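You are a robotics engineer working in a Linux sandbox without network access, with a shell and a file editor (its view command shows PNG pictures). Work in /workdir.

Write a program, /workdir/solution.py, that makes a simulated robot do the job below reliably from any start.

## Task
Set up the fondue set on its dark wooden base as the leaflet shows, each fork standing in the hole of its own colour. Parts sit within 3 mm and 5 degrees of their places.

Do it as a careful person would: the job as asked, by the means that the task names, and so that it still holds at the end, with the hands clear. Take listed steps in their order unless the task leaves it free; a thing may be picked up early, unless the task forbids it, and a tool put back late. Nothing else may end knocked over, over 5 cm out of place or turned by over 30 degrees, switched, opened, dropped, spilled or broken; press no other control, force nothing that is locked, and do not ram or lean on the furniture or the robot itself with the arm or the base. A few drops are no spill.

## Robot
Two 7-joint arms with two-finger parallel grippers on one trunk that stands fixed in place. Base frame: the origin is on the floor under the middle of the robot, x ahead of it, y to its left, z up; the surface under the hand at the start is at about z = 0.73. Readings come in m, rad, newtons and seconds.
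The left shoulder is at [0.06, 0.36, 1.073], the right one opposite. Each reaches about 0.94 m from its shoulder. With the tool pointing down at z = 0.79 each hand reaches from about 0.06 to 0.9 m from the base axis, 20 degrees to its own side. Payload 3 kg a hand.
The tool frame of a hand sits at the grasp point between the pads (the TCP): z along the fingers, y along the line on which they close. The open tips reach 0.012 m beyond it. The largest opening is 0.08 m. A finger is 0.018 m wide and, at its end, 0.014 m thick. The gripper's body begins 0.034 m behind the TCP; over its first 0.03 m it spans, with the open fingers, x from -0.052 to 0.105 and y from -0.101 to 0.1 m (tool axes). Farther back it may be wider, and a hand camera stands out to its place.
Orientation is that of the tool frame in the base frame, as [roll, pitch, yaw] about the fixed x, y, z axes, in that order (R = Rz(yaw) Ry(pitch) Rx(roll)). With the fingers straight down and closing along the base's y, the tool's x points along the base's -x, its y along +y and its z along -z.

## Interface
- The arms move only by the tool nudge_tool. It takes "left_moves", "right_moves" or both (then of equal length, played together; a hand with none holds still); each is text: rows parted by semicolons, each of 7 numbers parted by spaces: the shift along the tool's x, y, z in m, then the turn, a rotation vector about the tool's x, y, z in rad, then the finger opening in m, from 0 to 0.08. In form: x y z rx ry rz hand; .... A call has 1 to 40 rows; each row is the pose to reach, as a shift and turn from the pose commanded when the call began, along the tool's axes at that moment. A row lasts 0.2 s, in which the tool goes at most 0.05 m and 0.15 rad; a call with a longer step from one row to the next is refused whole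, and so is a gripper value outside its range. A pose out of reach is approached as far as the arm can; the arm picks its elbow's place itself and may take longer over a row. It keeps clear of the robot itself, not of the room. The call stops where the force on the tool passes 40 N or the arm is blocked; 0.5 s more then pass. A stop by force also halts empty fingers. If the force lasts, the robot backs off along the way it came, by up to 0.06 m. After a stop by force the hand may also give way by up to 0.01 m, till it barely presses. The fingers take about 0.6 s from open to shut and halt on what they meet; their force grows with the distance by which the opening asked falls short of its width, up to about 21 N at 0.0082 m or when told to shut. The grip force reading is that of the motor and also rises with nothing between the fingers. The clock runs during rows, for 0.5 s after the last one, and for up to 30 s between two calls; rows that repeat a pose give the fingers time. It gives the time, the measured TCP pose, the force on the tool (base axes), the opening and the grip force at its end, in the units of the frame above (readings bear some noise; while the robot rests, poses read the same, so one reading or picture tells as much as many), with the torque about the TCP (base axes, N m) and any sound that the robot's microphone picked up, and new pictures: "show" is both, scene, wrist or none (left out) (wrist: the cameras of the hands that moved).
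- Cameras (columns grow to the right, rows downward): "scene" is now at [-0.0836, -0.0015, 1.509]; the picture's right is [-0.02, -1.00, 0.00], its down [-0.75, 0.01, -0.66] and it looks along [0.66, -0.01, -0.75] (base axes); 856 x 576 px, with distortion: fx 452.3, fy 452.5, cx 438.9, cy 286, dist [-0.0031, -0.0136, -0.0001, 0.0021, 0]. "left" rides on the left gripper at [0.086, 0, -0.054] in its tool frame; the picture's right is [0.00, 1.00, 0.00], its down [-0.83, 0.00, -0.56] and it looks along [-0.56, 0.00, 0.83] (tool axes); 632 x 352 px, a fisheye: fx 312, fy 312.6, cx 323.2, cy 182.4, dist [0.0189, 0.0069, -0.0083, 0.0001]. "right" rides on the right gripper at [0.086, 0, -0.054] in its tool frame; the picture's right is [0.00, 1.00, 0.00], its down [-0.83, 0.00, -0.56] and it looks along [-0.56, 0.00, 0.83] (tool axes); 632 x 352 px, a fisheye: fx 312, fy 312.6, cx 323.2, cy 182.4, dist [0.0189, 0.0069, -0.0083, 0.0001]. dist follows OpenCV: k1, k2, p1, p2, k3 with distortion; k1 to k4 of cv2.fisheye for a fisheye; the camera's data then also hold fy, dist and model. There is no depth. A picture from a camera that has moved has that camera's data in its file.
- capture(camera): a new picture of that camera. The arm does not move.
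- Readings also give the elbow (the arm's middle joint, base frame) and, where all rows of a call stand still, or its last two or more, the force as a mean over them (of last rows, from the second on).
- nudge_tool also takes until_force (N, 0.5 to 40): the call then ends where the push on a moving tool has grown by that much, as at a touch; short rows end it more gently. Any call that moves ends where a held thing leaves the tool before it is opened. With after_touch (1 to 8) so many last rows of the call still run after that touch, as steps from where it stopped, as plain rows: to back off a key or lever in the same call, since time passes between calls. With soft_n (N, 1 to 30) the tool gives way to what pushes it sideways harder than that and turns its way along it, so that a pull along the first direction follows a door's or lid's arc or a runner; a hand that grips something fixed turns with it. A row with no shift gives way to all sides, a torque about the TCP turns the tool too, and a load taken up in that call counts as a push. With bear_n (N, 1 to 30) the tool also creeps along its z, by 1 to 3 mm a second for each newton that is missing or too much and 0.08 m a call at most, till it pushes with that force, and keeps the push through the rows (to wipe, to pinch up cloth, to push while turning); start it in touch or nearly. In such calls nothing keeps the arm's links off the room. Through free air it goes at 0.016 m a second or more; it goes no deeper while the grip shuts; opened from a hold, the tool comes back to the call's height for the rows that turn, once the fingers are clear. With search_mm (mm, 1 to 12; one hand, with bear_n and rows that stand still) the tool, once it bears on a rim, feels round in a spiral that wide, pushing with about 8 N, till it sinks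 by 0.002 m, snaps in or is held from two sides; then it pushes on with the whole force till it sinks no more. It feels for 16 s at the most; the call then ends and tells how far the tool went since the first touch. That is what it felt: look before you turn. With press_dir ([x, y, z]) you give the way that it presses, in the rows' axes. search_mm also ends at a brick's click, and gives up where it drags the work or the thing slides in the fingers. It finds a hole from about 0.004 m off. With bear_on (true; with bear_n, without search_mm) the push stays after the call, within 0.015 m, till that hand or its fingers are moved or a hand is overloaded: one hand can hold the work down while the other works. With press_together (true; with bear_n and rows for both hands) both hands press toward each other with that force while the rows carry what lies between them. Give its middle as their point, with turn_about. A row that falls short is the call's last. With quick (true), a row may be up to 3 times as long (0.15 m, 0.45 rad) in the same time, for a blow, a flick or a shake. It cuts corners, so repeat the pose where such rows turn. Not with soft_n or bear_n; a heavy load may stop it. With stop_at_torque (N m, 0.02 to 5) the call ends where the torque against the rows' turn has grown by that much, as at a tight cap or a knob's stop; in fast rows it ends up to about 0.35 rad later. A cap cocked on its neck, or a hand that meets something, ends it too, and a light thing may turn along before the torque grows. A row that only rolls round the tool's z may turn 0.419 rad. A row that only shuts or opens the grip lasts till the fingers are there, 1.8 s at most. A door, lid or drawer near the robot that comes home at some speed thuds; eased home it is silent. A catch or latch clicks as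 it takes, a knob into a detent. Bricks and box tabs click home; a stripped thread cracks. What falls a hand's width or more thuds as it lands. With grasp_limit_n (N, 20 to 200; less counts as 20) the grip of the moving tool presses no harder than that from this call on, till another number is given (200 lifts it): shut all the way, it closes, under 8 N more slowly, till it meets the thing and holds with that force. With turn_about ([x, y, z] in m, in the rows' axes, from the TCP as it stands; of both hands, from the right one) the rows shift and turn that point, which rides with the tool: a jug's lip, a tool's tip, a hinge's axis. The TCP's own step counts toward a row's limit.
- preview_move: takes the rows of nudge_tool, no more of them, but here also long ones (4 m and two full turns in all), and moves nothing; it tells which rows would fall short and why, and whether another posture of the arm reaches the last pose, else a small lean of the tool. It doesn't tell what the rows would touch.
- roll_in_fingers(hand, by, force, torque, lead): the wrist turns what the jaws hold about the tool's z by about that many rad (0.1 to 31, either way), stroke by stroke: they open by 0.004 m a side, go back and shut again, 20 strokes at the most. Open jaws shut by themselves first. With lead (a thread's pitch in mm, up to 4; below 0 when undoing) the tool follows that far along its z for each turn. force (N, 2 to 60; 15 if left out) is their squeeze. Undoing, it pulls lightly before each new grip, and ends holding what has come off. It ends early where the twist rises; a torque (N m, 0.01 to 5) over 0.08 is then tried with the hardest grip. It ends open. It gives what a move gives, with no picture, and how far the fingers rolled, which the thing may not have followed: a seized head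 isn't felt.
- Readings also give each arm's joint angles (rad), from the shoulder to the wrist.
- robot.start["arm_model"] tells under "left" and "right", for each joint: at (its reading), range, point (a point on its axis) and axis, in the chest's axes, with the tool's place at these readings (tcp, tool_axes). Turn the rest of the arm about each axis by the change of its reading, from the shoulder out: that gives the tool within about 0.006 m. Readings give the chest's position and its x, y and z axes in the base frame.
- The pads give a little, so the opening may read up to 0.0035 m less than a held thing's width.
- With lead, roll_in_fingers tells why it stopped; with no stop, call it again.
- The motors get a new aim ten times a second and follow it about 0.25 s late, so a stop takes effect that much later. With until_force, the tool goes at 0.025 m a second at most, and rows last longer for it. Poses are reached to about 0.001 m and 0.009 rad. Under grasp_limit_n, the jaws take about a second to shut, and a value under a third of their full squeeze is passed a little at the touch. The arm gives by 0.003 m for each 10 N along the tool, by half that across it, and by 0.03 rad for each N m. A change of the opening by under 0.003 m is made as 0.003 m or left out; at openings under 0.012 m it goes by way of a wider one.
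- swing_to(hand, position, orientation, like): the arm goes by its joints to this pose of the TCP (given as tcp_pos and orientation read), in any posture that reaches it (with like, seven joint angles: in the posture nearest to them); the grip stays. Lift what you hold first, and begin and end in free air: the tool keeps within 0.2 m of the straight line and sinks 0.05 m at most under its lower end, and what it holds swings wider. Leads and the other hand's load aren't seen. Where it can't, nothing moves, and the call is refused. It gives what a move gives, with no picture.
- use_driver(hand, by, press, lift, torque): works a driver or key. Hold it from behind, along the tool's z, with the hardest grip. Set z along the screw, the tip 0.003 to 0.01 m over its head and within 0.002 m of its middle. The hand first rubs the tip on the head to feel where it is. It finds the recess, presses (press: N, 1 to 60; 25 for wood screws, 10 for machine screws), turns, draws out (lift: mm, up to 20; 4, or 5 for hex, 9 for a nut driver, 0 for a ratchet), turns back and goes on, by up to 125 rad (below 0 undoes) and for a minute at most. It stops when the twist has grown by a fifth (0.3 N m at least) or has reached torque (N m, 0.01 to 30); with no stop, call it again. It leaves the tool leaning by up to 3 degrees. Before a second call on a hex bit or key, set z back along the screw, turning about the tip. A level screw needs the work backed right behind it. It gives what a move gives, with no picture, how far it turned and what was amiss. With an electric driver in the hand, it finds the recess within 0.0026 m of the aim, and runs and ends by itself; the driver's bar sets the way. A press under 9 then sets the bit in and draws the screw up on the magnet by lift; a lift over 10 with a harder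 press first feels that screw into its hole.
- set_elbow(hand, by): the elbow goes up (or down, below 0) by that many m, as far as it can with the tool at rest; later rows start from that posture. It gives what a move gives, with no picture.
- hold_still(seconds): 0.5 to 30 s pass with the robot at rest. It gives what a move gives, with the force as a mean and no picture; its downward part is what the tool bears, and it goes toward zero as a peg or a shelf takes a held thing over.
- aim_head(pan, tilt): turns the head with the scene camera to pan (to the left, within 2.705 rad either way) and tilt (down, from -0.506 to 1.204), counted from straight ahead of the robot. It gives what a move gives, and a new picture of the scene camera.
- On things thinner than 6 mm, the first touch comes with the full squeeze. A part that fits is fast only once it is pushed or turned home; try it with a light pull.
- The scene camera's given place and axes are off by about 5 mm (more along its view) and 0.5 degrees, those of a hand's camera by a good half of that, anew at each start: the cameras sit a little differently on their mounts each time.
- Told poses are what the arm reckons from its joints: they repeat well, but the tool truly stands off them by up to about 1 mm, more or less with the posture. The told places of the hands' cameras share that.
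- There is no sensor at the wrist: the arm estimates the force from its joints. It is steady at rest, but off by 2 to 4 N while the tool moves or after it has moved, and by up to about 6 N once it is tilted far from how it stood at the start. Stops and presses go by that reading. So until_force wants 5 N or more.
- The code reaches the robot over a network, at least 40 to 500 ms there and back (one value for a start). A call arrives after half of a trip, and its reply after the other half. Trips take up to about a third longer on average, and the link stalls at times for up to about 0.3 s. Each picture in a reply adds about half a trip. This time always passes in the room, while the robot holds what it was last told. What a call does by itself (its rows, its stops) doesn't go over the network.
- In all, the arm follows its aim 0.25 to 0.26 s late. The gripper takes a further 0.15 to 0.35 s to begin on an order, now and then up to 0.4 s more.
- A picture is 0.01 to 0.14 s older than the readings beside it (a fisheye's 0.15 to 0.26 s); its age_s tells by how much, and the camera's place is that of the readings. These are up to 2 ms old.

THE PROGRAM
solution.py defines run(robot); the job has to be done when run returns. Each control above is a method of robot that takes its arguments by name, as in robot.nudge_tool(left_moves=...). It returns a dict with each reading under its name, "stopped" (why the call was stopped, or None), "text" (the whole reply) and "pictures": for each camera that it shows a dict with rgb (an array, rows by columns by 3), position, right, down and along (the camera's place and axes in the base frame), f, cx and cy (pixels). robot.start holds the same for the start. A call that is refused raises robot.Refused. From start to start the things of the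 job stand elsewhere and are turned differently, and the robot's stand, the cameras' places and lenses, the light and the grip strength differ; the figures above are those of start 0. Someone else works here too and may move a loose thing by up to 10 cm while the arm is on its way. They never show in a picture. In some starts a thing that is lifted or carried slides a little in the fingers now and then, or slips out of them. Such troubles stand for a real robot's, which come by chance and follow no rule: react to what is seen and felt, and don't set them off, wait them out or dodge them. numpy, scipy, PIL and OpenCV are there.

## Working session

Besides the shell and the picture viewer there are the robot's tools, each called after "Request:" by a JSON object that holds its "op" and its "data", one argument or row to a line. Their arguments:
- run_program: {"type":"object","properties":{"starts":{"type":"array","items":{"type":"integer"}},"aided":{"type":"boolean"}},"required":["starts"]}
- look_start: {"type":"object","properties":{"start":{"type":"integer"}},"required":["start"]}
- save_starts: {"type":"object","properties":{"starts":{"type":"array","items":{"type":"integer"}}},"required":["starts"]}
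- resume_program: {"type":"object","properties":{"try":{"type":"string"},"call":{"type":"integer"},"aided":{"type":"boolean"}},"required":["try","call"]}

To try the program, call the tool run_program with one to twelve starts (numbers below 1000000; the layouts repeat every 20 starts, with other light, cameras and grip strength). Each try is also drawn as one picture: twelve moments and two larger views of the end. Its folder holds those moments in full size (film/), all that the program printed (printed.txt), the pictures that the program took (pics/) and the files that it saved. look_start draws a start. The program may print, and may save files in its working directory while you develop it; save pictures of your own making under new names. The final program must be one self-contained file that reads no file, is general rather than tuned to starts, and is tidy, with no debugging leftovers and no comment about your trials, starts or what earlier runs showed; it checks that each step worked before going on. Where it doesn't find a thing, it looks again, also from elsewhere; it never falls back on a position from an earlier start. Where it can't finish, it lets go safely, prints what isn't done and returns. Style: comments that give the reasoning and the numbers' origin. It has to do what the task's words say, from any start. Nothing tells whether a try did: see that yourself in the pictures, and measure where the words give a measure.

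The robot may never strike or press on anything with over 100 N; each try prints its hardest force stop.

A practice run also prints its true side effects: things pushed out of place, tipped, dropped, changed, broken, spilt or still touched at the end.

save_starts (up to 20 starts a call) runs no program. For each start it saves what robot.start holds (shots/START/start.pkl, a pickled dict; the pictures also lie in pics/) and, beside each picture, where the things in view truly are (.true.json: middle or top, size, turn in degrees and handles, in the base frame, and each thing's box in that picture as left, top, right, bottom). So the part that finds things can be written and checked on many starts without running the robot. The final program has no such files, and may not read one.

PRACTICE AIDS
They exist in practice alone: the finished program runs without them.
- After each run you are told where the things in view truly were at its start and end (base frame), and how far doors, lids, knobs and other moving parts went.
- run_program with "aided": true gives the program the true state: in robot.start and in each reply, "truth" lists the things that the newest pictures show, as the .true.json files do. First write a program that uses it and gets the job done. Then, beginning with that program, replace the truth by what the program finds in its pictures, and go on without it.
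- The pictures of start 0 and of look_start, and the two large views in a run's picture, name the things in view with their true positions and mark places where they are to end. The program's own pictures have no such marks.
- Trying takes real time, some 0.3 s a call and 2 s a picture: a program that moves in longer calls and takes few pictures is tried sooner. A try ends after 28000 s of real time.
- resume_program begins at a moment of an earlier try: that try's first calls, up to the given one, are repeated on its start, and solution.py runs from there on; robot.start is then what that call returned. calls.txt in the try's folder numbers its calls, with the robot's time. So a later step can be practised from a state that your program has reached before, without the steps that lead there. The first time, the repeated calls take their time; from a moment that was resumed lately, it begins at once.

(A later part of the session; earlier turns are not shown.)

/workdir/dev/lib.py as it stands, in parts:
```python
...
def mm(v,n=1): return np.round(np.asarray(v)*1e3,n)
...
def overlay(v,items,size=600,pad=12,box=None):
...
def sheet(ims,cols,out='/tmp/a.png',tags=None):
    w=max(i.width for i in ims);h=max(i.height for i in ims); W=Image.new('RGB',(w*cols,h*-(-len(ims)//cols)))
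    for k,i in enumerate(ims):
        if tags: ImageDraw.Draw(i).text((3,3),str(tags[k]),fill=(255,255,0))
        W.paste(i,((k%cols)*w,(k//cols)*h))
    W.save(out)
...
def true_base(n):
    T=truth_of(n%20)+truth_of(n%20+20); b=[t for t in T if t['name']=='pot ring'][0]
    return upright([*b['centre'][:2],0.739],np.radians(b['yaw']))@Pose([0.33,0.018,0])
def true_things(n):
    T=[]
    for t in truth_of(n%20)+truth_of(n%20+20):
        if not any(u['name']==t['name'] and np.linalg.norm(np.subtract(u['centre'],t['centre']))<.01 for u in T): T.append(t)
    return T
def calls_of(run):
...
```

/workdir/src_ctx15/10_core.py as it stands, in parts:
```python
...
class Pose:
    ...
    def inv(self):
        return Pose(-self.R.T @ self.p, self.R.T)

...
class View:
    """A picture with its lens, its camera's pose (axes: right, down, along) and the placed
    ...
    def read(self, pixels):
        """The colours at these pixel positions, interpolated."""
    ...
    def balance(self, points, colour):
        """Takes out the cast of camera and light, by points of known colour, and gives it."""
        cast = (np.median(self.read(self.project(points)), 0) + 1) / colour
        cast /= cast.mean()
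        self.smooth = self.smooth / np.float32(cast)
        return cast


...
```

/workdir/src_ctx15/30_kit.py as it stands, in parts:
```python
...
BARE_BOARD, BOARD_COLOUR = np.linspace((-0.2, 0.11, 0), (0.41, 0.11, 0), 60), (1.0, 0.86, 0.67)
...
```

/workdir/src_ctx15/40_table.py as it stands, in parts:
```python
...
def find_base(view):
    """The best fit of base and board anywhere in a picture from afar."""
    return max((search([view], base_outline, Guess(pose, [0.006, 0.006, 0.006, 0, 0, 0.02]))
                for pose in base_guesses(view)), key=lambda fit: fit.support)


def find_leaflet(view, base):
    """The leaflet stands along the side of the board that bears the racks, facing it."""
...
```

```bash
cd /workdir; sed -n 331,620p src/60_job.py; cat dev/harness.py
```

```text
        if arm.run(straight(way, 0.004), until_force=8):
            if np.linalg.norm(arm.pose.p - plan.tool.p) > 0.006 * plan.sideways:
                raise Trouble(f"the fingers met something on the way to the {part.name}")
            arm.glide(arm.pose.shifted(0.001 * Z))
        arm.set_opening(0.0)
        if not arm.holds(part):
            raise Trouble(f"the fingers closed on {arm.width * 1000:.1f} mm, not on the {part.name}")
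        # Wherever the hand has come to stand, the pads bring the part to their middle.
        aside = arm.pose.R[:, 1] * (arm.pose.R[:, 1] @ (arm.pose.p - plan.tool.p))
        part.pose = part.dropped_at = None
        part.gripped = part.in_hand = arm.pose.inv() @ plan.source.shifted(aside)

    def lift(self, plan):
        """Lifts a part clear and makes sure that it hangs well."""
        arm, part = plan.arm, plan.part
        start = arm.pose.shifted(self.table.way_out(arm, part) if plan.sideways else 0)
        goal = start.shifted((part.sink + SLIDE_ROOM) * Z)
        arm.run(straight([arm.pose, start, goal], 0.008) + [goal] * 2, show=True)
        self.see_held(arm, arm.view(), part)
        if np.linalg.norm(part.in_hand.inv().p - part.gripped.inv().p) > 0.008:
            raise Trouble(f"the {part.name} has slid too far in the fingers to be carried")

    def hand_over(self, plan):
        """Holds a rod up for the other hand, which takes it by its top. Gives the transfer by
        which that hand goes on."""
        table, rod, giver, taker = self.table, plan.part, plan.arm, self.other(plan.arm)
        self.see_held(giver, self.travel(giver, plan.target @ rod.in_hand.inv(), rod), rod)
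        pose, hand = giver.pose @ rod.in_hand, [(giver.pose, HAND), (giver.pose, fingers(giver.width))]
        surface = np.concatenate([place(solid.points(FINE)) for place, solid in hand])
        for looks in range(4):
            heights = table.heights()
            plan = self.plan_onward([Grips(taker, heights, rod, reading, askew=True).avoid(surface)
                                     for reading in rod.readings(pose)], heights)
            if plan.score <= 0:
                raise Trouble(f"the other hand has no grip on the {rod.name}")
            # From straight above, the camera would see it end on.
            plan.way_in = [plan.tool.shifted(STAND_OFF * pose.axis), plan.tool]
            if looks > 1 and taker.is_near(plan.way_in[0]):
                break
            taker.set_opening(plan.opening)
            heights.add(np.concatenate([surface, pose(rod.surface)]))
            view = taker.follow(plan_route(taker, heights, plan.way_in[0]))
            fit = fit_rod(view.behind(hand), rod, pose, HELD_UP)
            pose = fit.pose if fit.support > 0.45 else pose
        try:
            self.grasp(plan)
            giver.set_opening(rod.opening)
        finally:
            # One of the two hands has it now; the other opens and draws back along its fingers.
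            empty = taker if giver.holds(rod) else giver
            empty.set_opening(rod.opening)
            empty.glide(empty.pose.shifted(-STAND_OFF * empty.pose.axis), 0.01)
        plan.source = plan.target               # there is no way back from here
        return plan

    def see_held(self, arm, view, part, doubt=0.0):
        """Notes where a held part truly hangs. The last pose stands unless another fits better by
        `doubt`; if the picture doesn't tell, every move toward a seat stops at a touch anyway."""
        if not arm.holds(part):
            raise Trouble(f"the {part.name} slipped out")
        # Each search starts from the grip itself, so that the errors of the looks don't add up.
        pose = arm.pose @ part.gripped
        across = unit(np.cross(arm.pose.R[:, 1], pose.axis))
        frame = Pose(arm.pose.p, np.column_stack([across, np.cross(pose.axis, across), pose.axis]))
        # It can slide till its top is at the finger tips. That is believed only where it fits
        # clearly better, as the camera looks along that way.
        can_tell = part.top_shows and part.gripped.axis[2] < -0.5
        most = (part.height - part.gripped.inv().p[2] + 0.008) * can_tell
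        guesses = [(Guess(spun(pose, turn), ASKEW if part.askew else IN_FINGERS, frame), 0.0)
                   for turn in part.spins]
        guesses += [(Guess(pose.shifted(-slide * Z), SLID, frame), 0.08) for slide in np.arange(0, most, 0.007)]
        bar = rate(view, part.outline, arm.pose @ part.in_hand).merit + doubt
        for guess, handicap in guesses:
            fit = search([view], part.outline, guess)
            if fit.merit - handicap > bar and part.shows(view, fit):
                part.in_hand, bar = arm.pose.inv() @ fit.pose, fit.merit - handicap

    def line_up(self, arm, part, target):
        """Lowers a held part to 4 mm over its place, steering by pictures that show both. Gives
        the tool pose that takes out the last bit of error."""
        for step in range(5):
            view = arm.view()
            # Close over a hole, its rim can pass for the part's lower end, which has an eighth of
            # a fork's outline; a slide or a swing puts twice as much of it out of place.
            close = self.gap(arm, part, target) < part.sink + SLIDE_ROOM / 2
            self.see_held(arm, view, part, doubt=0.15 * close)
            pose = arm.pose @ part.in_hand
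            self.refit_base(view.behind([(pose, part)]), marks=all_marks if at_racks(target) else base_marks)
            wanted = (self.table.base @ target).shifted((part.sink + (0.004 if step else 0.009)) * Z)
            if not part.period:
                wanted.R = swing(pose.axis, wanted.axis) @ pose.R
            # The wrist sticks and then jumps by 0.01 rad, so turns under that only add noise.
            square = np.linalg.norm(rotvec(wanted.R.T @ pose.R)) < (0.01 if step < 2 else 0.02)
            if square:
                wanted.R = pose.R
            miss = (wanted.p - pose.p) * (1, 1, 0)
            if np.linalg.norm(miss) < 0.0015:
                wanted.p -= 0.3 * miss          # small shifts come out a third too long
            goal = wanted @ part.in_hand.inv()
            if step == 4 or step > 1 and square and np.linalg.norm(miss) < 0.0006:
                return goal
            # Always arriving from above keeps the joints' play on the same side.
            rows = straight([arm.pose, goal.shifted(0.003 * Z), goal], 0.003)
            if arm.run(rows + [goal] * 2, show=True, until_force=8):
                self.back_off(arm, part, target)
        return arm.pose

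    def gap(self, arm, part, target):
        """How far a held part is over a pose in the base's frame."""
        return (arm.pose @ part.in_hand).p[2] - self.table.base(target.p)[2]

    def back_off(self, arm, part, target):
        """After a touch on the rim, which tells how much lower the part hangs than it seemed to."""
        level = self.table.base(target.p)[2] + part.sink
        part.gripped, part.in_hand = (pose.shifted((level - arm.pose(pose.p)[2]) * arm.pose.R[2])
                                      for pose in (part.gripped, part.in_hand))
        arm.glide(arm.pose.shifted(SLIDE_ROOM * Z), 0.006, show=True)

    def lower(self, arm, part, target, hover, offset):
        """Lowers a held part from this far beside `hover` till it bears; tells whether it went in.
        Once its end is 8 mm in, the hand comes over the hole, which sets a swung rod upright."""
        way = [arm.pose] + [hover.shifted(share * offset - depth * Z) for share, depth in (
            (1, 0.0015), (1, 0.012), (0, 0.016), (0, part.sink + 0.012))]
        if not arm.run(straight(way, 0.0015), until_force=6):
            arm.glide(hover.shifted(0.01 * Z), 0.005)
            raise Trouble(f"nothing is there to bear the {part.name}")
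        # From 3 mm down it is past the chamfer and only rubs, which a firmer push overcomes.
        if part.sink / 2 < self.gap(arm, part, target) < part.sink - 0.003:
            arm.glide(arm.pose.shifted(-(part.sink + 0.004) * Z), 0.0015, until_force=14)
        return self.gap(arm, part, target) < part.sink / 2

    def insert(self, arm, part, target):
        """Carries a part to a pose in the base's frame and sets it in there."""
        over = (self.table.base @ target).shifted((part.sink + SLIDE_ROOM) * Z)
        self.travel(arm, over @ part.in_hand.inv(), part)
        # What the camera can't tell well is a swing away from it, of up to 2 degrees. So a part that
        # stays on the rim is tried along the line of sight, in steps that the chamfers will bridge,
        # and then to either side. Offsets are complex: along that line, and across it.
        steps = np.arange(0.0018, 0.003 + 0.035 * part.grip_height, 0.002)
        probes = [0, *np.outer(steps, (1, -1)).flat, *(0.0018 * np.exp(1j * np.radians([60, 240, 120, 300])))]
        for tries in (1, len(probes)):
            hover = self.line_up(arm, part, target)
            sight = unit(hover.R @ (part.in_hand.p - CAMERA_MOUNT.p) * (1, 1, 0))
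            for probe in probes[:tries]:
                offset = probe.real * sight + probe.imag * np.cross(Z, sight)
                if probe:
                    raised = Pose((*arm.pose.p[:2], hover.p[2]), arm.pose.R)
                    arm.run(straight([arm.pose, raised, hover.shifted(offset)], 0.003))
                if self.lower(arm, part, target, hover, offset):
                    arm.glide(arm.pose.shifted(0.001 * Z))      # eases the push before letting go
                    # One that is held askew is set right by the next grip.
                    part.pose = spun(target, part.feel_turn(arm.width))
                    return
            self.back_off(arm, part, target)
        raise Trouble(f"the {part.name} does not go in")

    def put(self, plan, pose):
        """Takes a held part to a pose in the base's frame; a rod held from the side stays over it."""
        arm, part = plan.arm, plan.part
        if plan.sideways:
            self.travel(arm, self.table.base @ pose.shifted(0.02 * Z) @ part.in_hand.inv(), part)
        else:
            self.insert(arm, part, part.socket_at(pose) or pose)

    def let_go(self, arm, part, places):
        """Opens, draws back and looks where the part is: at that one of these places that it was
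        over, or else under the hand. What still hangs in the fingers is first lowered till it
        bears."""
        base = self.table.base
        try:
            if arm.holds(part) and part.pose is None:
                arm.glide(arm.pose.shifted((base.p[2] - arm.pose.p[2]) * Z), 0.003, until_force=6)
        finally:
            if part.pose is None:
                pose, part.askew = base.inv() @ arm.pose @ part.in_hand, True
                part.pose = next((place for place in places if np.linalg.norm((place.p - pose.p)[:2]) < 0.02),
                                 upright(pose.p * (1, 1, 0), pose.yaw))
                part.dropped_at = part.pose
            part.lost = True
            arm.set_opening(arm.opening or max(part.opening, arm.width + 0.004))
            arm.glide(arm.pose.shifted(STAND_OFF * Z), 0.01, show=True)
        self.inspect(arm.view(), part)

    def carry(self, part):
        """One try at taking a part to its seat; a part that won't go there is put back."""
        plan = self.approach(part)
        if part.misfit < part.allowed:
            return
        base = self.table.base
        places = [base.inv() @ plan.source]
        try:
            with self.trying(plan):
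                self.grasp(plan)
            self.lift(plan)
            if plan.to_hand_over:
                plan = self.hand_over(plan)
                self.lift(plan)
            places.append(base.inv() @ plan.target)
            self.put(plan, places[-1])
        except Trouble:
            if part.pose is None and plan.arm.holds(part):
                self.put(plan, base.inv() @ plan.source)
            raise
        finally:
            self.let_go(plan.arm, part, places)

    # The leaflet's steps

    def lay_out_steps(self):
        """Gives each part its seat, and lists them in the leaflet's order."""
        table = self.table
        (cup,), (crown,), (ring,), (pot,), (collar,) = map(table.of, (Cup, Crown, Ring, Pot, Collar))
        legs = table.of(Leg)
        for part, z in ((cup, 0.0097), (crown, 0.0395), (ring, 0.0894), (pot, 0.0930), (collar, 0.1645)):
            part.seat = Pose(z * Z)
        for leg, hole in zip(legs, LEG_HOLES[::-1]):
            leg.seat = Pose(hole - leg.sink * Z)
        crown.rests_on, ring.rests_on, pot.rests_on, collar.rests_on = [cup], legs, [ring], [pot]
        self.assign_forks()
        # Block by block; in each the far hole first, as a nearer fork would hide it from the hand.
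        forks = sorted(table.of(Fork), key=lambda fork: (fork.seat.p[0], -table.base(fork.seat.p * Y)[0]))
        self.steps = [cup, crown, *legs, ring, pot, collar, *forks]
        for part in self.steps:
            part.home = part.home or part.pose

    def take_care(self, part):
        """A mishap may have moved the board, what the part rests on, or one of its kind. A part
        that has come down at its seat hides what is under it, but shows that it is there."""
        self.check_board()
        if not part.rests_on:
            self.review([twin for twin in self.table.of(type(part))
                         if twin is not part and twin.misfit < twin.allowed])
            return
        if part.lost:
            self.seek(part)
        if not part.is_near(part.seat):
            self.review(part.rests_on)

    def assemble(self, steps):
        """Works on the first of these parts that is not in its seat until there is none."""
        while True:
            part = next((part for part in steps if part.misfit > part.allowed), None)
            if part is None:
                return
            if part.tries >= ATTEMPTS:
                raise Trouble(f"the {part.name} did not get to its place")
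            part.tries += 1
            try:
                self.carry(part)
            except Trouble as trouble:
                print(f"{part.name}: {trouble}")
                with suppress(Trouble):
                    self.take_care(part)
            # A third of the tolerance is kept in hand, until a part has passed or had three tries.
            if part.misfit < part.allowed or part.tries >= 3:
                part.allowed = max(part.allowed, 1.0)
            while part.displaced and part.misfit < part.allowed:
                self.stand(*part.displaced.pop())

    def work(self):
        self.survey()
        loose = [part for part in self.table.parts if not isinstance(part, Rod)]
        for part in loose:
            if not part.lost:
                self.confirm(part)
        for part in loose:
            if part.lost:
                self.seek(part)
        self.lay_out_steps()
        self.assemble(self.steps)
        # A last look at what stands in the open, and at putting right what has moved since.
        self.review(self.table.of((Collar, Fork)))
        self.assemble(self.steps)


def run(robot):
    job = Job(robot)
    try:
        job.work()
    except Trouble as trouble:
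        left = [part.name for part in job.steps if part.misfit > 1] or ["all parts"]
        print(f"Not done: {trouble}. Not in place: {', '.join(left)}.")
    for arm in job.arms:
        try:
            job.park(arm)
        except Trouble as trouble:
            print(f"The {arm.side} arm did not get clear: {trouble}")


# ======================= DEV HARNESS (not part of the final program) =======================
import glob, pickle, time, traceback, json, os
np.set_printoptions(suppress=True, linewidth=220)
_NAMES={'burner cup':Cup,'burner crown':Crown,'stand leg':Leg,'pot ring':Ring,'cheese pot':Pot,'splash collar':Collar,'fondue fork':Fork}
def _mm(v,n=1): return np.round(np.asarray(v,float)*1e3,n)
def _elbow(r,side):
    a=[a for a in _J.arms if a.side==side][0]; R=Rotation.from_euler('xyz',r[side+'_orientation']).as_matrix(); d=np.array(r[side+'_elbow'])-Posture(a,np.array(r[side+'_tcp_pos']),R).elbow
    return 'e%d/%d'%(np.linalg.norm(d)*1e3,d[2]*1e3)
class _Proxy:
    def __init__(s,robot): s.r=robot; s.start=robot.start; s.Refused=robot.Refused; s.n=0; s.log=[]; s.truth=robot.start.get('truth'); s.save(('start',{},robot.start))
    def save(s,c):
        r=dict(c[2]); r['pictures']={k:dict(p,rgb=cv2.imencode('.png',np.asarray(p['rgb']))[1].tobytes()) for k,p in (r.get('pictures') or {}).items()}
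        with open('calls_%02d.pkl'%(s.n//60),'ab') as f: pickle.dump((c[0],c[1],r),f)
    def __getattr__(s,name):
        def call(**k):
            if s.n>=OPTS.get('cap',520): raise RuntimeError('CAP')
            s.n+=1; r=getattr(s.r,name)(**k); s.save((name,k,r))
            if r.get('truth'): s.truth=r['truth']
            s.last=r
            side='left' if 'left_moves' in k else 'right' if 'right_moves' in k else None
            if side:
                o={a:b for a,b in k.items() if 'moves' not in a and a!='press_dir'}
                extra=r['text'] if (r['stopped'] and 'as much as was asked' not in r['stopped']) or 'search_mm' in k or 'out of reach' in r['text'] or 'hear' in r['text'] or 'sound' in r['text'] else ''
                print('   #%d t%.0f %s rows %d %s -> p %s F %s w %.1f %s %s'%(s.n,r['clock'],side[0].upper(),k[side+'_moves'].count(';')+1,o,_mm(r[side+'_tcp_pos']),np.round(r[side+'_contact_force'],1),r[side+'_gripper_width']*1e3,('TOUCH ' if r['stopped'] else '')+_elbow(r,side),extra[:420].replace('\n',' | ')),flush=True)
            else: print('   #%d %s %s'%(s.n,name,k),flush=True)
            return r
        return call
_P=None;_J=None;_V=[]
def _kind_of(outline): return getattr(outline,'__self__',None)
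_search=search
_Q=[None];_MUTE=[False]
def _log(fit,v,k,guess,tag=''):
    name=k.name if k else 'base'; g=guess.at(np.zeros(6)); t=''
    if k and _P.truth:
        c=fit.pose(k.middle); T=[u for u in _P.truth if _NAMES.get(u['name']) is type(k)]
        if T: u=min(T,key=lambda u:np.linalg.norm(c-u['centre'])); t='| vs truth %s tilt %.1f yaw %.1f'%(_mm(c-u['centre']),u['tilt'],u['yaw'])
    if k and k.period: a,b=k.marks_found(v,fit.pose); tag+=' marks %.2f/%d'%(a/max(b,1),b)
    if k and not k.shows(v,fit): tag+=' NOSHOW'
    print('      fit[%d] %s sup %.2f view %.2f p %s d %s tilt %.1f yaw %.1f%s %s'%(len(_V),name,fit.support,fit.in_view,_mm(fit.pose.p),_mm(fit.pose.p-g.p),np.degrees(fit.pose.tilt),np.degrees(fit.pose.yaw),tag,t),flush=True)
    _V.append(0); pickle.dump(dict(call=_P.n,name=name,tint=getattr(k,'tint',None),askew=getattr(k,'askew',False),held=k is not None and k.pose is None,gR=k.gripped.R if k and k.gripped else None,support=fit.support,pose=(fit.pose.p,fit.pose.R),guess=(g.p,g.R),sigma=guess.sigma,frame=(guess.frame.p,guess.frame.R),cam=(v.pose.p,v.pose.R),lost=bool(k and k.lost),cast=v.arm.cast if v.arm else _J.head_cast,screens=[(p.p,p.R,so.tubes,so.boxes) for p,so in v.screens]),_FF); _FF.flush()
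def search(views,outline,guess):
    fit=_search(views,outline,guess); v=views[0]; k=_kind_of(outline)
    if v.fisheye and (k or outline in (base_marks,all_marks)):
        if _Q[0] is not None: _Q[0].append((fit,v,k,guess))
        else: _log(fit,v,k,guess)
    return fit
_fr=fit_round
def fit_round(view,part,pose,*a):
    old,_Q[0]=_Q[0],[]
    try: fit=_fr(view,part,pose,*a)
    finally: _Q[0]=old
    if view.fisheye and old is None: _log(fit,view,part,Guess(pose,np.ones(6)))
    return fit
_sh=Job.see_held
def _see(s,arm,view,part,**k):
    _Q[0]=q=[]; old=part.in_hand
    try: _sh(s,arm,view,part,**k)
    finally: _Q[0]=None
    pose=arm.pose@part.in_hand; b=max(q,key=lambda f:f[0].merit)[0]
    _log(rate(view,part.outline,pose),view,part,Guess(arm.pose@old,np.ones(6)),' %s tcp %s best %.2f %s'%('kept' if part.in_hand is old else 'held',_mm(part.in_hand.inv().p),b.support,_mm(b.pose.p-pose.p)))
Job.see_held=_see
_plan=Job.plan
def _show(pl,tag): print('   %s %s %s score %.2f merit %.2f lean %.0f%s grip %s target %s'%(tag,pl.part.name,pl.arm.side,pl.score,pl.merit,np.degrees(np.arccos(-pl.tool.axis[2])),' HANDOVER' if pl.to_hand_over else ' LAY o%.0f'%(pl.opening*1e3) if pl.sideways else '',_mm((pl.source.inv()@pl.tool).p,0),_mm((_J.table.base.inv()@pl.target).p,0)))
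def _pl(s,*a,**k): pl=_plan(s,*a,**k); _show(pl,'plan'); return pl
Job.plan=_pl
_grasp=Job.grasp
def _gr(s,pl): _show(pl,'GRASP'); _grasp(s,pl)
Job.grasp=_gr
_find=Table.find
def _fi(s,view,part,*a):
    _Q[0]=[]; t=time.process_time(); _MUTE[0]=True
    try: ok=_find(s,view,part,*a)
    finally: _Q[0]=None; _MUTE[0]=False
    print('   find %s %s %.0fs'%(part.name,ok,time.process_time()-t))
    if ok:
        v=view.behind(s.screens(part)); g=Guess(s.base@part.pose,np.full(6,1e-5)); _log(refine([v],part.outline,g,reaches=(1.5,)),v,part,g,' FOUND')
    return ok
Table.find=_fi
_loc=Table.locate
def _lo(s,rod,a,b):
    _Q[0]=[]
    try: ok=_loc(s,rod,a,b)
    finally: _Q[0]=None
    v=b.behind(s.screens(rod)); p=s.base@rod.pose; n=[unit(np.cross(p.axis,p(rod.barrel_middle)-w.pose.p)) for w in (a,b)]
    _log(rate(v,rod.outline,p),v,rod,Guess(p,np.ones(6)),' LOCATE %s first %.2f dihedral %.0f'%(ok,rate(a.behind(s.screens(rod)),rod.outline,p).support,np.degrees(np.arccos(abs(n[0]@n[1])))))
    return ok
Table.locate=_lo
_wo=Table.way_out
def _w0(s,*a): r=_wo(s,*a); print('   way_out',_mm(r)); return r
Table.way_out=_w0
_ff=fit_rod
def fit_rod(view,part,pose,sg):
    old,_Q[0]=_Q[0],[]
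    try: fit=_ff(view,part,pose,sg)
    finally: _Q[0]=old
    if old is None: _log(fit,view,part,Guess(pose,np.ones(6)),' loose')
    return fit
# ---- practice drops: OPTS['drop'] maps a part's name to the shares of its carries at which the fingers open
_COUNT={}
_follow=Arm.follow
_insert=Job.insert
_DROP=[None]
def _ins(s,arm,part,target):
    q=OPTS.get('drop',{}).get(part.name,[]); n=_COUNT.get(part.name,0)
    if not part.fallen and not getattr(part,'tried_drop',0):
        part.tried_drop=1
        _COUNT[part.name]=n+1
        if n<len(q) and q[n] is not None: _DROP[0]=q[n]
    _insert(s,arm,part,target)
def _fo(arm,route):
    if _DROP[0] is None or arm.opening: return _follow(arm,route)
    share,_DROP[0]=_DROP[0],None; k=max(int(share*len(route)),1); arm.run(route[:k]); w=arm.width
    arm.opening=min(w+.014,.08); arm.run(straight([arm.pose,route[min(k+1,len(route)-1)]],.012)+[route[min(k+1,len(route)-1)]]*2); arm.set_opening(0.0)
    print('PRACTICE DROP'); raise Trouble('practice drop')
Job.insert=_ins; Arm.follow=_fo
_lay=Job.lay_out_steps
def _l(s):
    _lay(s)
    if OPTS.get('only'): s.steps=[p for i,p in enumerate(s.steps) if i in OPTS['only']]
Job.lay_out_steps=_l
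def _pz(p): return None if p is None else (p.p,p.R)
def _zp(p): return None if p is None else Pose(*p)
_carry=Job.carry
def _ca(s,part):
    T=s.table; ix=T.parts.index
    pickle.dump(dict(base=_pz(T.base),leaflet=_pz(T.leaflet),clutter=T.clutter,head=_pz(s.head_error),casts=[s.head_cast]+[a.cast for a in s.arms],arms=[(_pz(a.mount_error),a.opening) for a in s.arms],steps=[ix(p) for p in s.steps],
        parts=[dict(kind=type(p).__name__,pose=_pz(p.pose),seat=_pz(p.seat),home=_pz(p.home),drop=_pz(p.dropped_at),tint=getattr(p,'tint',None),allowed=p.allowed,lost=p.lost,fallen=p.fallen,askew=p.askew,rests=[ix(q) for q in p.rests_on]) for p in T.parts]),open('state_%03d.pkl'%_P.n,'wb'))
    _carry(s,part)
Job.carry=_ca
def _restore(s,path):
    d=pickle.load(open(path,'rb')); T=s.table=Table(_zp(d['base']),Pose()); T.leaflet=_zp(d['leaflet']); T.clutter=d['clutter']; s.head_error=_zp(d['head'])
    s.head_cast,s.arms[0].cast,s.arms[1].cast=d.get('casts',np.ones((3,3)))
    for a,(m,o) in zip(s.arms,d['arms']): a.mount_error=_zp(m); a.opening=o
    T.parts=[globals()[q['kind']](_zp(q['pose'])) for q in d['parts']]
    for p,q in zip(T.parts,d['parts']): p.seat=_zp(q['seat']); p.home=_zp(q.get('home') or pickle.load(open(sorted(glob.glob(os.path.dirname(path)+'/state_*'))[0],'rb'))['parts'][T.parts.index(p)]['pose']); p.dropped_at=_zp(q.get('drop',q['pose'] if q['lost'] else None)); p.tint=q['tint']; p.allowed=q['allowed']; p.lost=q['lost']; p.fallen=q['fallen']; p.askew=q.get('askew',False); p.rests_on=[T.parts[i] for i in q['rests']]
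    s.steps=[T.parts[i] for i in d['steps']]
if OPTS.get('state'):
    def _w(s):
        _restore(s,OPTS['state'])
        if not OPTS.get('goon'): return s.assemble(s.steps[:OPTS.get('upto',14)])
        for p in s.steps[:OPTS.get('upto',14)]:
            try: s.assemble([p])
            except Trouble as t:
                print('GAVE UP',t)
                if not OPTS.get('goon'): return
    Job.work=_w
elif OPTS.get('goon'):
    _asm=Job.assemble
    def _a(s,steps):
        if steps is not s.steps: return _asm(s,steps)
        left=list(steps)
        while True:
            try: return _asm(s,left)
            except Trouble as t: print('GAVE UP',t); left.remove(next(p for p in left if p.misfit>p.allowed))
    Job.assemble=_a
elif OPTS.get('only'):
    def _w(s):
        s.survey(); s.lay_out_steps(); s.assemble(s.steps)
    Job.work=_w
def _trace(name):
    f=getattr(Job,name)
    def g(s,*a,**k):
        print('%s %s'%(name.upper(),' '.join(x.name for x in a if isinstance(x,Part))),flush=True); r=f(s,*a,**k)
        if name in('carry',):
            p=[x for x in a if isinstance(x,Part)][0]
            if p.pose is not None and p.seat is not None: o=p.seat.inv()@p.pose; print('   => %s off %s tilt %.1f yaw %.1f misfit %s'%(p.name,_mm(o(p.middle)-p.middle),np.degrees(o.tilt),np.degrees(o.yaw),round(p.misfit,2)))
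        return r
    setattr(Job,name,g)
for _n in('survey','seek','assign_forks','hand_over','insert','carry','review','stand','take_apart','confirm','check_board'):
    if hasattr(Job,_n): _trace(_n)
_init=Job.__init__
def _i(s,r):
    global _J; _J=s; _init(s,r)
Job.__init__=_i
_cal=Arm.calibrate
def _c(s): _cal(s); print('   calib',s.side,np.round(s.cast,2),'%.2f'%s.mount_support,_mm(s.mount_error.p),np.round(rotvec(s.mount_error.R),4))
Arm.calibrate=_c
_T=[]
def _ti(s,*a): Exception.__init__(s,*a); _T.append('#%d %s'%(_P.n,'SLIP' if 'left the tool' in str(a[0])[:90] else str(a[0])[:48]))
Trouble.__init__=_ti
_run=run
def run(robot):
    global _P,_FF
    import sys; out=sys.stdout; sys.stdout=open('log.txt','w')
    _P=_Proxy(robot); _FF=open('fits.pkl','wb'); t=time.time(); tb=''
    try: _run(_P)
    except Exception: tb=traceback.format_exc(); print(tb)
    print('END calls %d real %.0f s cpu %.0f s'%(_P.n,time.time()-t,time.process_time()))
    sys.stdout.close(); sys.stdout=out
    print(tb[-700:],'TROUBLES',', '.join(_T),'misfits',' '.join('%s%.1f'%(p.name[:2],p.misfit) for p in _J.steps),[l for l in open('log.txt') if l.startswith('Not done')])
```

```bash
cd /workdir; cat /tmp/t3.py; cat dev/lib.py; cat dev/st.py; cat dev/ed.py; ls runs | awk -F_ '{print $1}' | uniq -c | tail -12; ls runs/032_start332 | head -40; ls shots | tr '\n' ' '
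```

```text
exec(open('/workdir/dev/lib.py').read())
for d in sorted(glob.glob('/workdir/runs/0[23][1-9]_*')):
    S=sorted(glob.glob(d+'/state_*'))
    if not S or int(d[14:17])<25: continue
    s=pickle.load(open(S[0],'rb')); L=Pose(*s['leaflet']); print(d[14:17]+d[-4:],mm(L.p-[-.2,.327,-.009],0).astype(int),'%.0f'%np.degrees(wrap(L.yaw-np.pi)),end=' | ')
import pickle,sys,glob,json,time
from PIL import Image,ImageDraw
for f in sorted(glob.glob('/workdir/src/*.py')): exec(compile(open(f).read(),f,'exec'))
CUP,CROWN,LEG,RING,POT,COLLAR,FORK=Cup(),Crown(),Leg(),Ring(),Pot(),Collar(),Fork()
np.set_printoptions(suppress=True,linewidth=200)
def mm(v,n=1): return np.round(np.asarray(v)*1e3,n)
def matched(v,outline,pose,reach=2):
    e,n,_=edges_in_sight(v,outline,pose); P=v.project(pose(e.points)); f,w=match_edges(v,P,n,e.contrast,reach); return e,P,n,f,w
def overlay(v,items,size=600,pad=12,box=None):
    M=[matched(v,o,p) for o,p in items]; U=np.concatenate([m[1] for m in M]) if M else []
    if box is None:
        lo,hi=(U.min(0)-pad,U.max(0)+pad) if len(U) else (np.zeros(2),np.array(v.rgb.shape[1::-1])); c=(lo+hi)/2; h=(hi-lo).max()/2; box=[int(c[0]-h),int(c[1]-h),int(c[0]-h)+int(2*h),int(c[1]-h)+int(2*h)]
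    k=size/(box[2]-box[0]); im=Image.fromarray(v.rgb.astype(np.uint8)).crop(box).resize((size,int(k*(box[3]-box[1]))),Image.BICUBIC); D=ImageDraw.Draw(im)
    r=1.3 if k>1.5 else .6
    for e,P,n,f,w in M:
        for u,o in zip(P,(w>0.3)&(np.abs(np.sum((f-P)*n,1))<1)): x,y=(u+.5-box[:2])*k; D.ellipse((x-r,y-r,x+r,y+r),fill=(0,255,0) if o else (255,0,255))
    return im.rotate(180) if v.fisheye else im
def sheet(ims,cols,out='/tmp/a.png',tags=None):
    w=max(i.width for i in ims);h=max(i.height for i in ims); W=Image.new('RGB',(w*cols,h*-(-len(ims)//cols)))
    for k,i in enumerate(ims):
        if tags: ImageDraw.Draw(i).text((3,3),str(tags[k]),fill=(255,255,0))
        W.paste(i,((k%cols)*w,(k//cols)*h))
    W.save(out)
class FakeRobot:
    def __init__(s,start): s.start=start; s.Refused=KeyError
def start_of(n): return pickle.load(open(f'/workdir/shots/{n}/start.pkl','rb'))
def truth_of(n):
    T=[]
    for c in ['scene','left','right']:
        for t in json.load(open(f'/workdir/shots/{n}/pics/000_{c}.true.json'))['things']:
            if not any(u['name']==t['name'] and u['centre']==t['centre'] for u in T): T.append(t)
    return T
NAMES={'burner cup':CUP,'burner crown':CROWN,'stand leg':LEG,'pot ring':RING,'cheese pot':POT,'splash collar':COLLAR,'fondue fork':FORK}
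def piece_fit(obs,kind,fixed=()):
    """obs: (view,pose). Joint fit of a radial and axial offset per outline piece, poses free."""
    rows=[];n=len(kind.edges(Z)); J=[];r=[];W=[];cnt=np.zeros(n)
    for oi,(v,pose) in enumerate(obs):
        eye=pose.inv()(v.pose.p)
        for pi,pc in enumerate(kind.edges(eye)):
            pc=pc.only(~kind.hides(pc.points,eye)); e,P,nn,f,w=matched(v,lambda _:pc,pose,3)
            if not len(P): continue
            d=np.sum((f-P)*nn,1); j=np.zeros((len(P),2*n+6*len(obs))); s=lambda q:np.sum((v.project(q)-P)*nn,1)/1e-5
            j[:,2*pi]=s(pose(e.points+1e-5*unit(e.outward*[1,1,0]))); j[:,2*pi+1]=s(pose(e.points+1e-5*Z))
            for a in range(6): j[:,2*n+6*oi+a]=s(pose.stepped(1e-5*np.eye(6)[a])(e.points))
            J.append(j);r.append(d);W.append(w);cnt[pi]+=len(d); rows+= [pi]*len(d)
    J=np.concatenate(J);r=np.concatenate(r);W=np.concatenate(W);rows=np.array(rows); x=np.zeros(J.shape[1])
    sg=np.r_[np.full(2*n,.002),np.tile([.003,.003,.003,.05,.05,.05],len(obs))]; sg[list(fixed)]=1e-6
    for sc in (2,1.5,1,.7,.5,.5):
        w=W/(1+((r-J@x)/sc)**2)**2; x=np.linalg.solve(J.T@(w[:,None]*J)+np.diag(sg**-2.),J.T@(w*r))
    for pi in range(n): m=rows==pi; print('   piece',pi,'out %+.2f z %+.2f'%tuple(x[2*pi:2*pi+2]*1e3),'n',m.sum(),'sup %.2f'%np.mean(W[m]*(np.abs(r-J@x)[m]<1)),'mad %.2f'%np.median(np.abs(r-J@x)[m]))
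def true_base(n):
    T=truth_of(n%20)+truth_of(n%20+20); b=[t for t in T if t['name']=='pot ring'][0]
    return upright([*b['centre'][:2],0.739],np.radians(b['yaw']))@Pose([0.33,0.018,0])
def true_things(n):
    T=[]
    for t in truth_of(n%20)+truth_of(n%20+20):
        if not any(u['name']==t['name'] and np.linalg.norm(np.subtract(u['centre'],t['centre']))<.01 for u in T): T.append(t)
    return T
def calls_of(run):
    out=[]
    for n in sorted(glob.glob(f'/workdir/runs/{run}/calls_*.pkl')):
        f=open(n,'rb')
        while True:
            try: out.append(pickle.load(f))
            except EOFError: break
    for c in out:
        for p in c[2]['pictures'].values(): p['rgb']=cv2.imdecode(np.frombuffer(p['rgb'],np.uint8),-1)
    return out
def fits_of(run):
    out=[];f=open(glob.glob(f'/workdir/runs/{run}/fits.pkl')[0],'rb')
    while True:
        try: out.append(pickle.load(f))
        except EOFError: return out
def pose_of(r,s): return Pose(r[s+'_tcp_pos'],Rotation.from_euler('xyz',r[s+'_orientation']).as_matrix())
def view_of(C,f):
    r=C[f['call']][2]; cam=Pose(*f['cam']); pic=min((p for k,p in r['pictures'].items()),key=lambda p:np.linalg.norm(p['position']-cam.p)); v=View(pic,f.get('cast',1)); v.pose=cam
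    v.screens=[(Pose(p,R),Solid(t,b)) for p,R,t,b in f['screens']]; return v
KINDS={k.name:k for k in NAMES.values()}
def part_of(f):
    k=type(KINDS[f['name']])()
    if f.get('tint') is not None: k.tint=f['tint']
    k.askew=f.get('askew',False); k.lost=f.get('lost',False); k.pose=None if f.get('held') else Pose(); k.gripped=Pose(R=f.get('gR'))
    return k
def outline_of(f): return base_marks if f['name']=='base' else part_of(f).outline
def guess_of(f): return Guess(Pose(*f['guess']),f['sigma'],Pose(*f['frame']))
exec(open('/workdir/dev/lib.py').read())
def _zp(p): return None if p is None else Pose(*p)
def job_at(run,n,call=None,C=None):
    """Job restored from state_n, arms read from `call`."""
    C=C or calls_of(run); s=Job(FakeRobot(C[0][2]))
    d=pickle.load(open(f'/workdir/runs/{run}/state_%03d.pkl'%n,'rb')); T=s.table=Table(_zp(d['base']),Pose()); T.leaflet=_zp(d['leaflet']); T.clutter=d['clutter']; s.head_error=_zp(d['head'])
    k=call or n; s.head_cast,s.arms[0].cast,s.arms[1].cast=d.get('casts',np.ones((3,3)))
    while 'left_tcp_pos' not in C[k][2]: k-=1
    for a,(m,o) in zip(s.arms,d['arms']): a.mount_error=_zp(m); a.opening=o; a.take_readings(C[k][2])
    T.parts=[globals()[q['kind']](_zp(q['pose'])) for q in d['parts']]
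    for p,q in zip(T.parts,d['parts']): p.seat=_zp(q['seat']); p.tint=q['tint']; p.allowed=q['allowed']; p.lost=q['lost']; p.fallen=q['fallen']; p.askew=q.get('askew',False); p.rests_on=[T.parts[i] for i in q['rests']]
    s.steps=[T.parts[i] for i in d['steps']]
    return s,C
def draw_map(T,H,paths=(),out='/tmp/a.png',rods=()):
    h=H.heights[120:400,180:620]; im=cv2.applyColorMap(np.clip((h-.72)/.3*255,0,255).astype(np.uint8),cv2.COLORMAP_VIRIDIS); im=cv2.resize(im,None,fx=2,fy=2,interpolation=cv2.INTER_NEAREST)
    px=lambda p:np.int32(np.column_stack([(p[:,1]+1)/.0025-180,p[:,0]/.0025-120])*2)
    for p,c in zip(paths,[(0,0,255),(255,255,255),(0,255,255),(255,0,255),(0,128,255),(255,255,0)]*9): cv2.polylines(im,[px(np.array(p))],False,c,1,cv2.LINE_AA)
    for p in rods: cv2.polylines(im,[px(np.array(p))],False,(0,0,255),2,cv2.LINE_AA); cv2.circle(im,tuple(map(int,px(np.array(p))[0])),4,(255,255,255),-1)
    im=im[::-1,::-1]
    if out: cv2.imwrite(out,im)
    return im
def sub(path,a,b,count=1):
    s=open(path).read(); assert a in s,(path,a[:60]); open(path,'w').write(s.replace(a,b,count))
def cut(path,a,b,new):
    s=open(path).read(); i=s.index(a); j=s.index(b,i) if b else len(s); open(path,'w').write(s[:i]+new+s[j:])
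C,S,K,T,M,J=['/workdir/src/%s.py'%n for n in ('10_core','20_space','30_kit','40_table','50_moves','60_job')]
      1 021
      1 022
      1 023
      2 024
      6 025
     12 026
     12 027
      1 028
      1 029
      1 030
      4 031
     12 032
calls.txt
calls_00.pkl
calls_01.pkl
calls_02.pkl
calls_03.pkl
film
film.png
fits.pkl
log.txt
pics
printed.txt
solution.py
state_015.pkl
state_033.pkl
state_045.pkl
state_059.pkl
state_070.pkl
state_083.pkl
state_095.pkl
state_109.pkl
state_123.pkl
state_136.pkl
state_147.pkl
state_153.pkl
state_159.pkl
state_166.pkl
state_172.pkl
state_179.pkl
state_185.pkl
0 1 10 11 12 13 14 15 16 17 18 19 2 20 21 22 23 24 25 26 27 28 29 3 30 31 32 33 34 35 36 37 38 39 4 5 6 7 8 9 
```

```bash
cd /workdir; python /tmp/t3.py; echo; cat > dev/t_leaf.py <<'E'
exec(open('/workdir/dev/lib.py').read())
runs=sys.argv[1:]
ims=[]
for run in runs:
    C=calls_of(run); k=[i for i,c in enumerate(C) if c[0]=='capture' and c[1].get('camera')=='scene'][0]
    v=View(C[k][2]['pictures']['scene']); f=find_base(v); base=f.pose; v.balance(base(BARE_BOARD),BOARD_COLOUR)
    L=find_leaflet(v,base); print(run,mm((base.inv()@L).p-[-.2,.327,-.009]))
    ims.append(overlay(v,[(leaflet_outline,L)],856,box=[0,0,856,576]))
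sheet(ims,2)
E
python dev/t_leaf.py 026_start222 026_start223 032_start332 032_start334
```

```text
025t204 [-2  4  0] 1 | 025t213 [ 2 -8  0] -0 | 025t214 [ 2 -8  0] -0 | 025t217 [-1 -6  0] -0 | 025t218 [1 1 0] 0 | 026t211 [1 1 4] -0 | 026t218 [0 2 1] -0 | 026t220 [0 1 2] -0 | 026t221 [3 2 3] -1 | 026t222 [-13   4   3] -0 | 026t223 [-62   1   0] 0 | 026t225 [2 2 3] -0 | 026t226 [-1 -1  3] 0 | 026t227 [-1  1  1] 0 | 026t228 [-1  1  1] 0 | 026t229 [1 0 3] -0 | 026t230 [1 3 2] -0 | 027t230 [1 3 3] -0 | 027t232 [-27   3   3] -1 | 027t235 [0 0 2] -0 | 027t236 [2 1 5] -0 | 027t239 [2 1 4] -0 | 027t240 [2 2 3] -0 | 027t241 [0 1 3] -0 | 027t242 [-15   2   0] 0 | 027t243 [-64   4   1] 0 | 027t244 [ 0 -9 -1] 0 | 027t245 [0 2 1] -0 | 027t246 [-2  1 -1] 0 | 028t244 [ 0 -9 -1] 0 | 029t244 [ 0 -9 -1] 0 | 031t301 [1 1 2] -0 | 031t305 [0 2 0] -0 | 031t310 [0 3 2] -0 | 031t317 [0 0 2] -0 | 032t332 [-29   1   3] -0 | 032t333 [3 3 4] -0 | 032t334 [1 0 4] -0 | 032t335 [-1  2  1] 0 | 032t336 [4 6 4] -1 | 032t337 [0 1 4] -0 | 032t338 [-1  1  3] -0 | 032t339 [0 2 3] -0 | 032t344 [ 0 -8  1] 0 | 032t347 [1 0 3] -0 | 032t348 [0 3 2] -0 | 032t350 [3 3 5] -1 | 
026_start222 [-12.9   3.7   3.2]
026_start223 [-62.4   0.8   0.1]
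032_start332 [-29.3   1.2   3.3]
032_start334 [ 1.4 -0.2  3.9]
```

View /tmp/a.png

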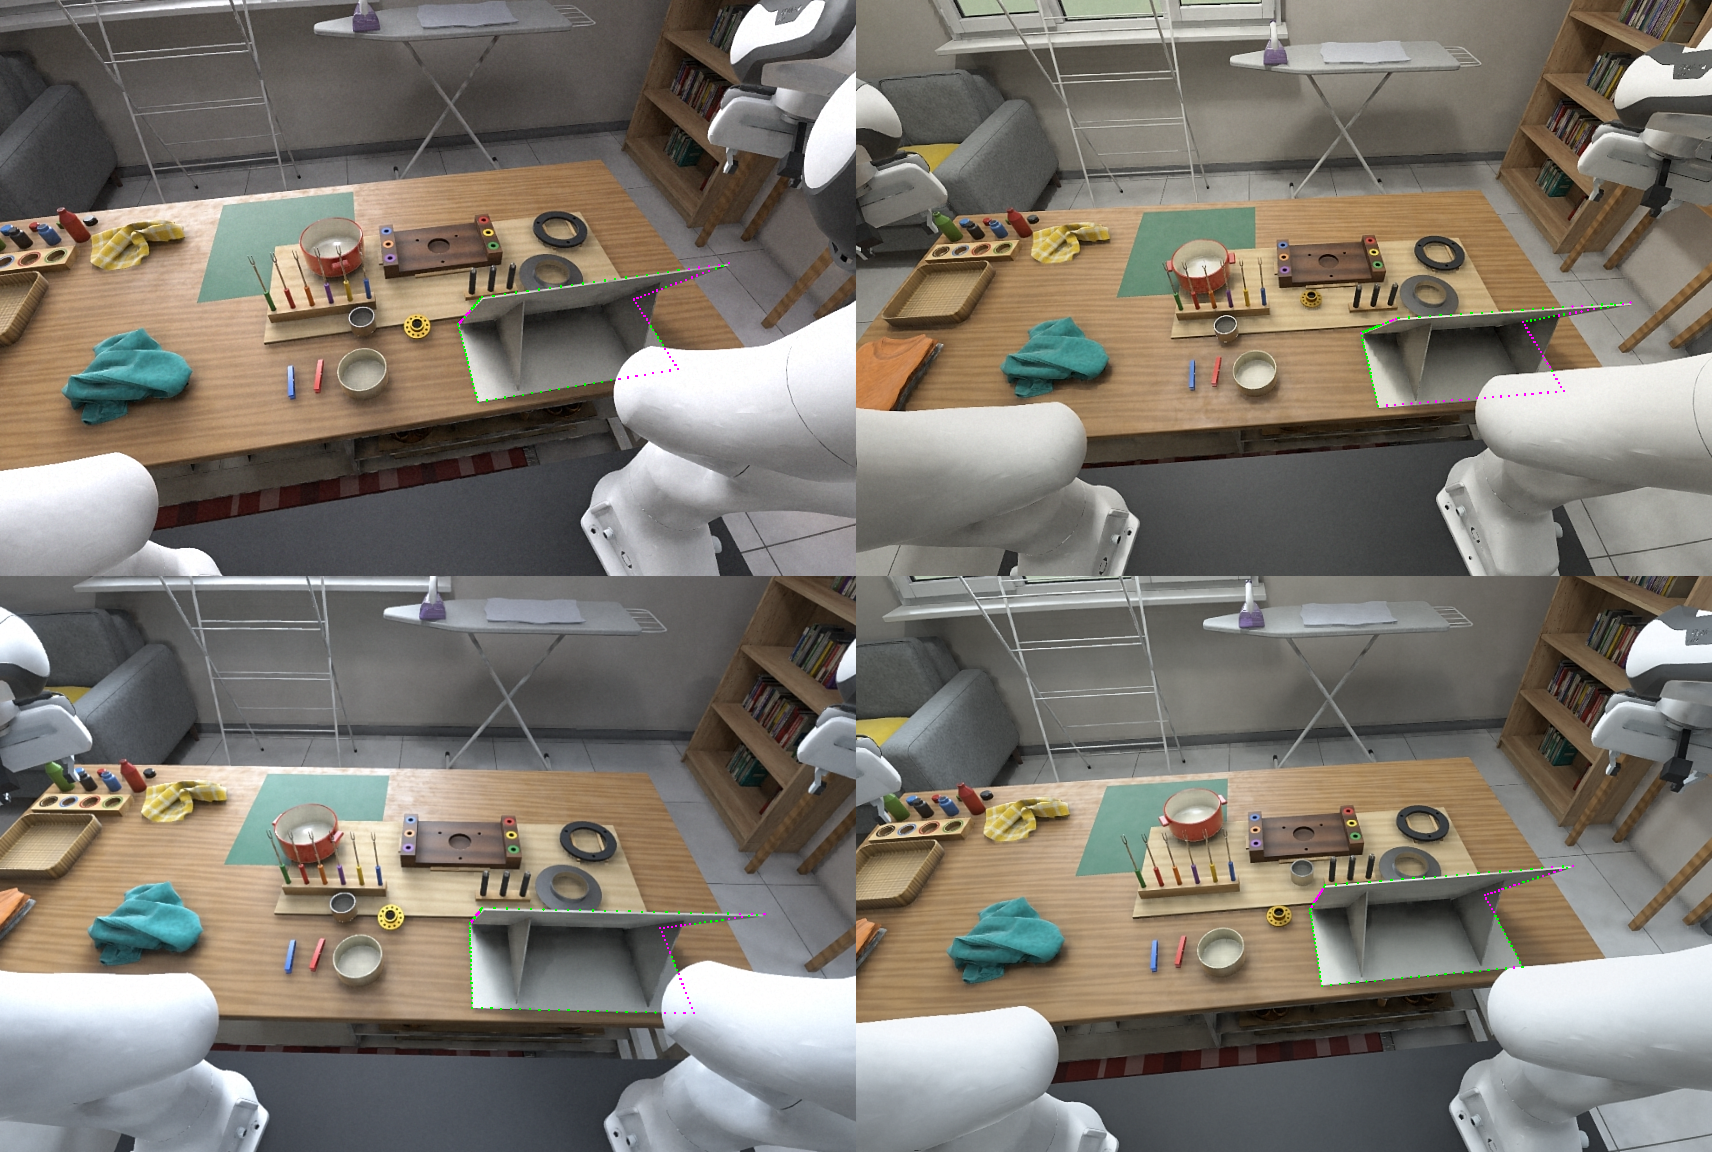

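```bash
cd /workdir; cat > /tmp/t4.py <<'E'
exec(open('/workdir/dev/lib.py').read())
for n in range(20):
    T=true_things(n); b=true_base(n); L=[t for t in T if 'leaf' in t['name'] or 'instruct' in t['name']]
    print(n,[(t['name'],mm(b.inv()(t['centre']),0).tolist()) for t in L])
print(sorted({t['name'] for t in T}))
E
python /tmp/t4.py
```

```text
0 []
1 [('fondue leaflet', [-200.0, 327.0, 124.0])]
2 [('fondue leaflet', [-214.0, 329.0, 124.0])]
3 []
4 [('fondue leaflet', [-200.0, 327.0, 124.0])]
5 []
6 [('fondue leaflet', [-200.0, 327.0, 124.0])]
7 [('fondue leaflet', [-200.0, 327.0, 124.0])]
8 [('fondue leaflet', [-200.0, 327.0, 124.0])]
9 [('fondue leaflet', [-200.0, 327.0, 124.0])]
10 [('fondue leaflet', [-200.0, 327.0, 124.0])]
11 [('fondue leaflet', [-200.0, 327.0, 124.0])]
12 []
13 [('fondue leaflet', [-200.0, 327.0, 124.0])]
14 [('fondue leaflet', [-200.0, 327.0, 124.0])]
15 [('fondue leaflet', [-200.0, 327.0, 124.0])]
16 [('fondue leaflet', [-200.0, 327.0, 124.0])]
17 [('fondue leaflet', [-200.0, 327.0, 124.0])]
18 [('fondue leaflet', [-200.0, 327.0, 124.0])]
19 [('fondue leaflet', [-200.0, 327.0, 124.0])]
['burner crown', 'burner cup', 'cheese pot', 'fondue base', 'fondue fork', 'fondue leaflet', 'fondue parts board', 'pot ring', 'splash collar', 'stand leg']
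```

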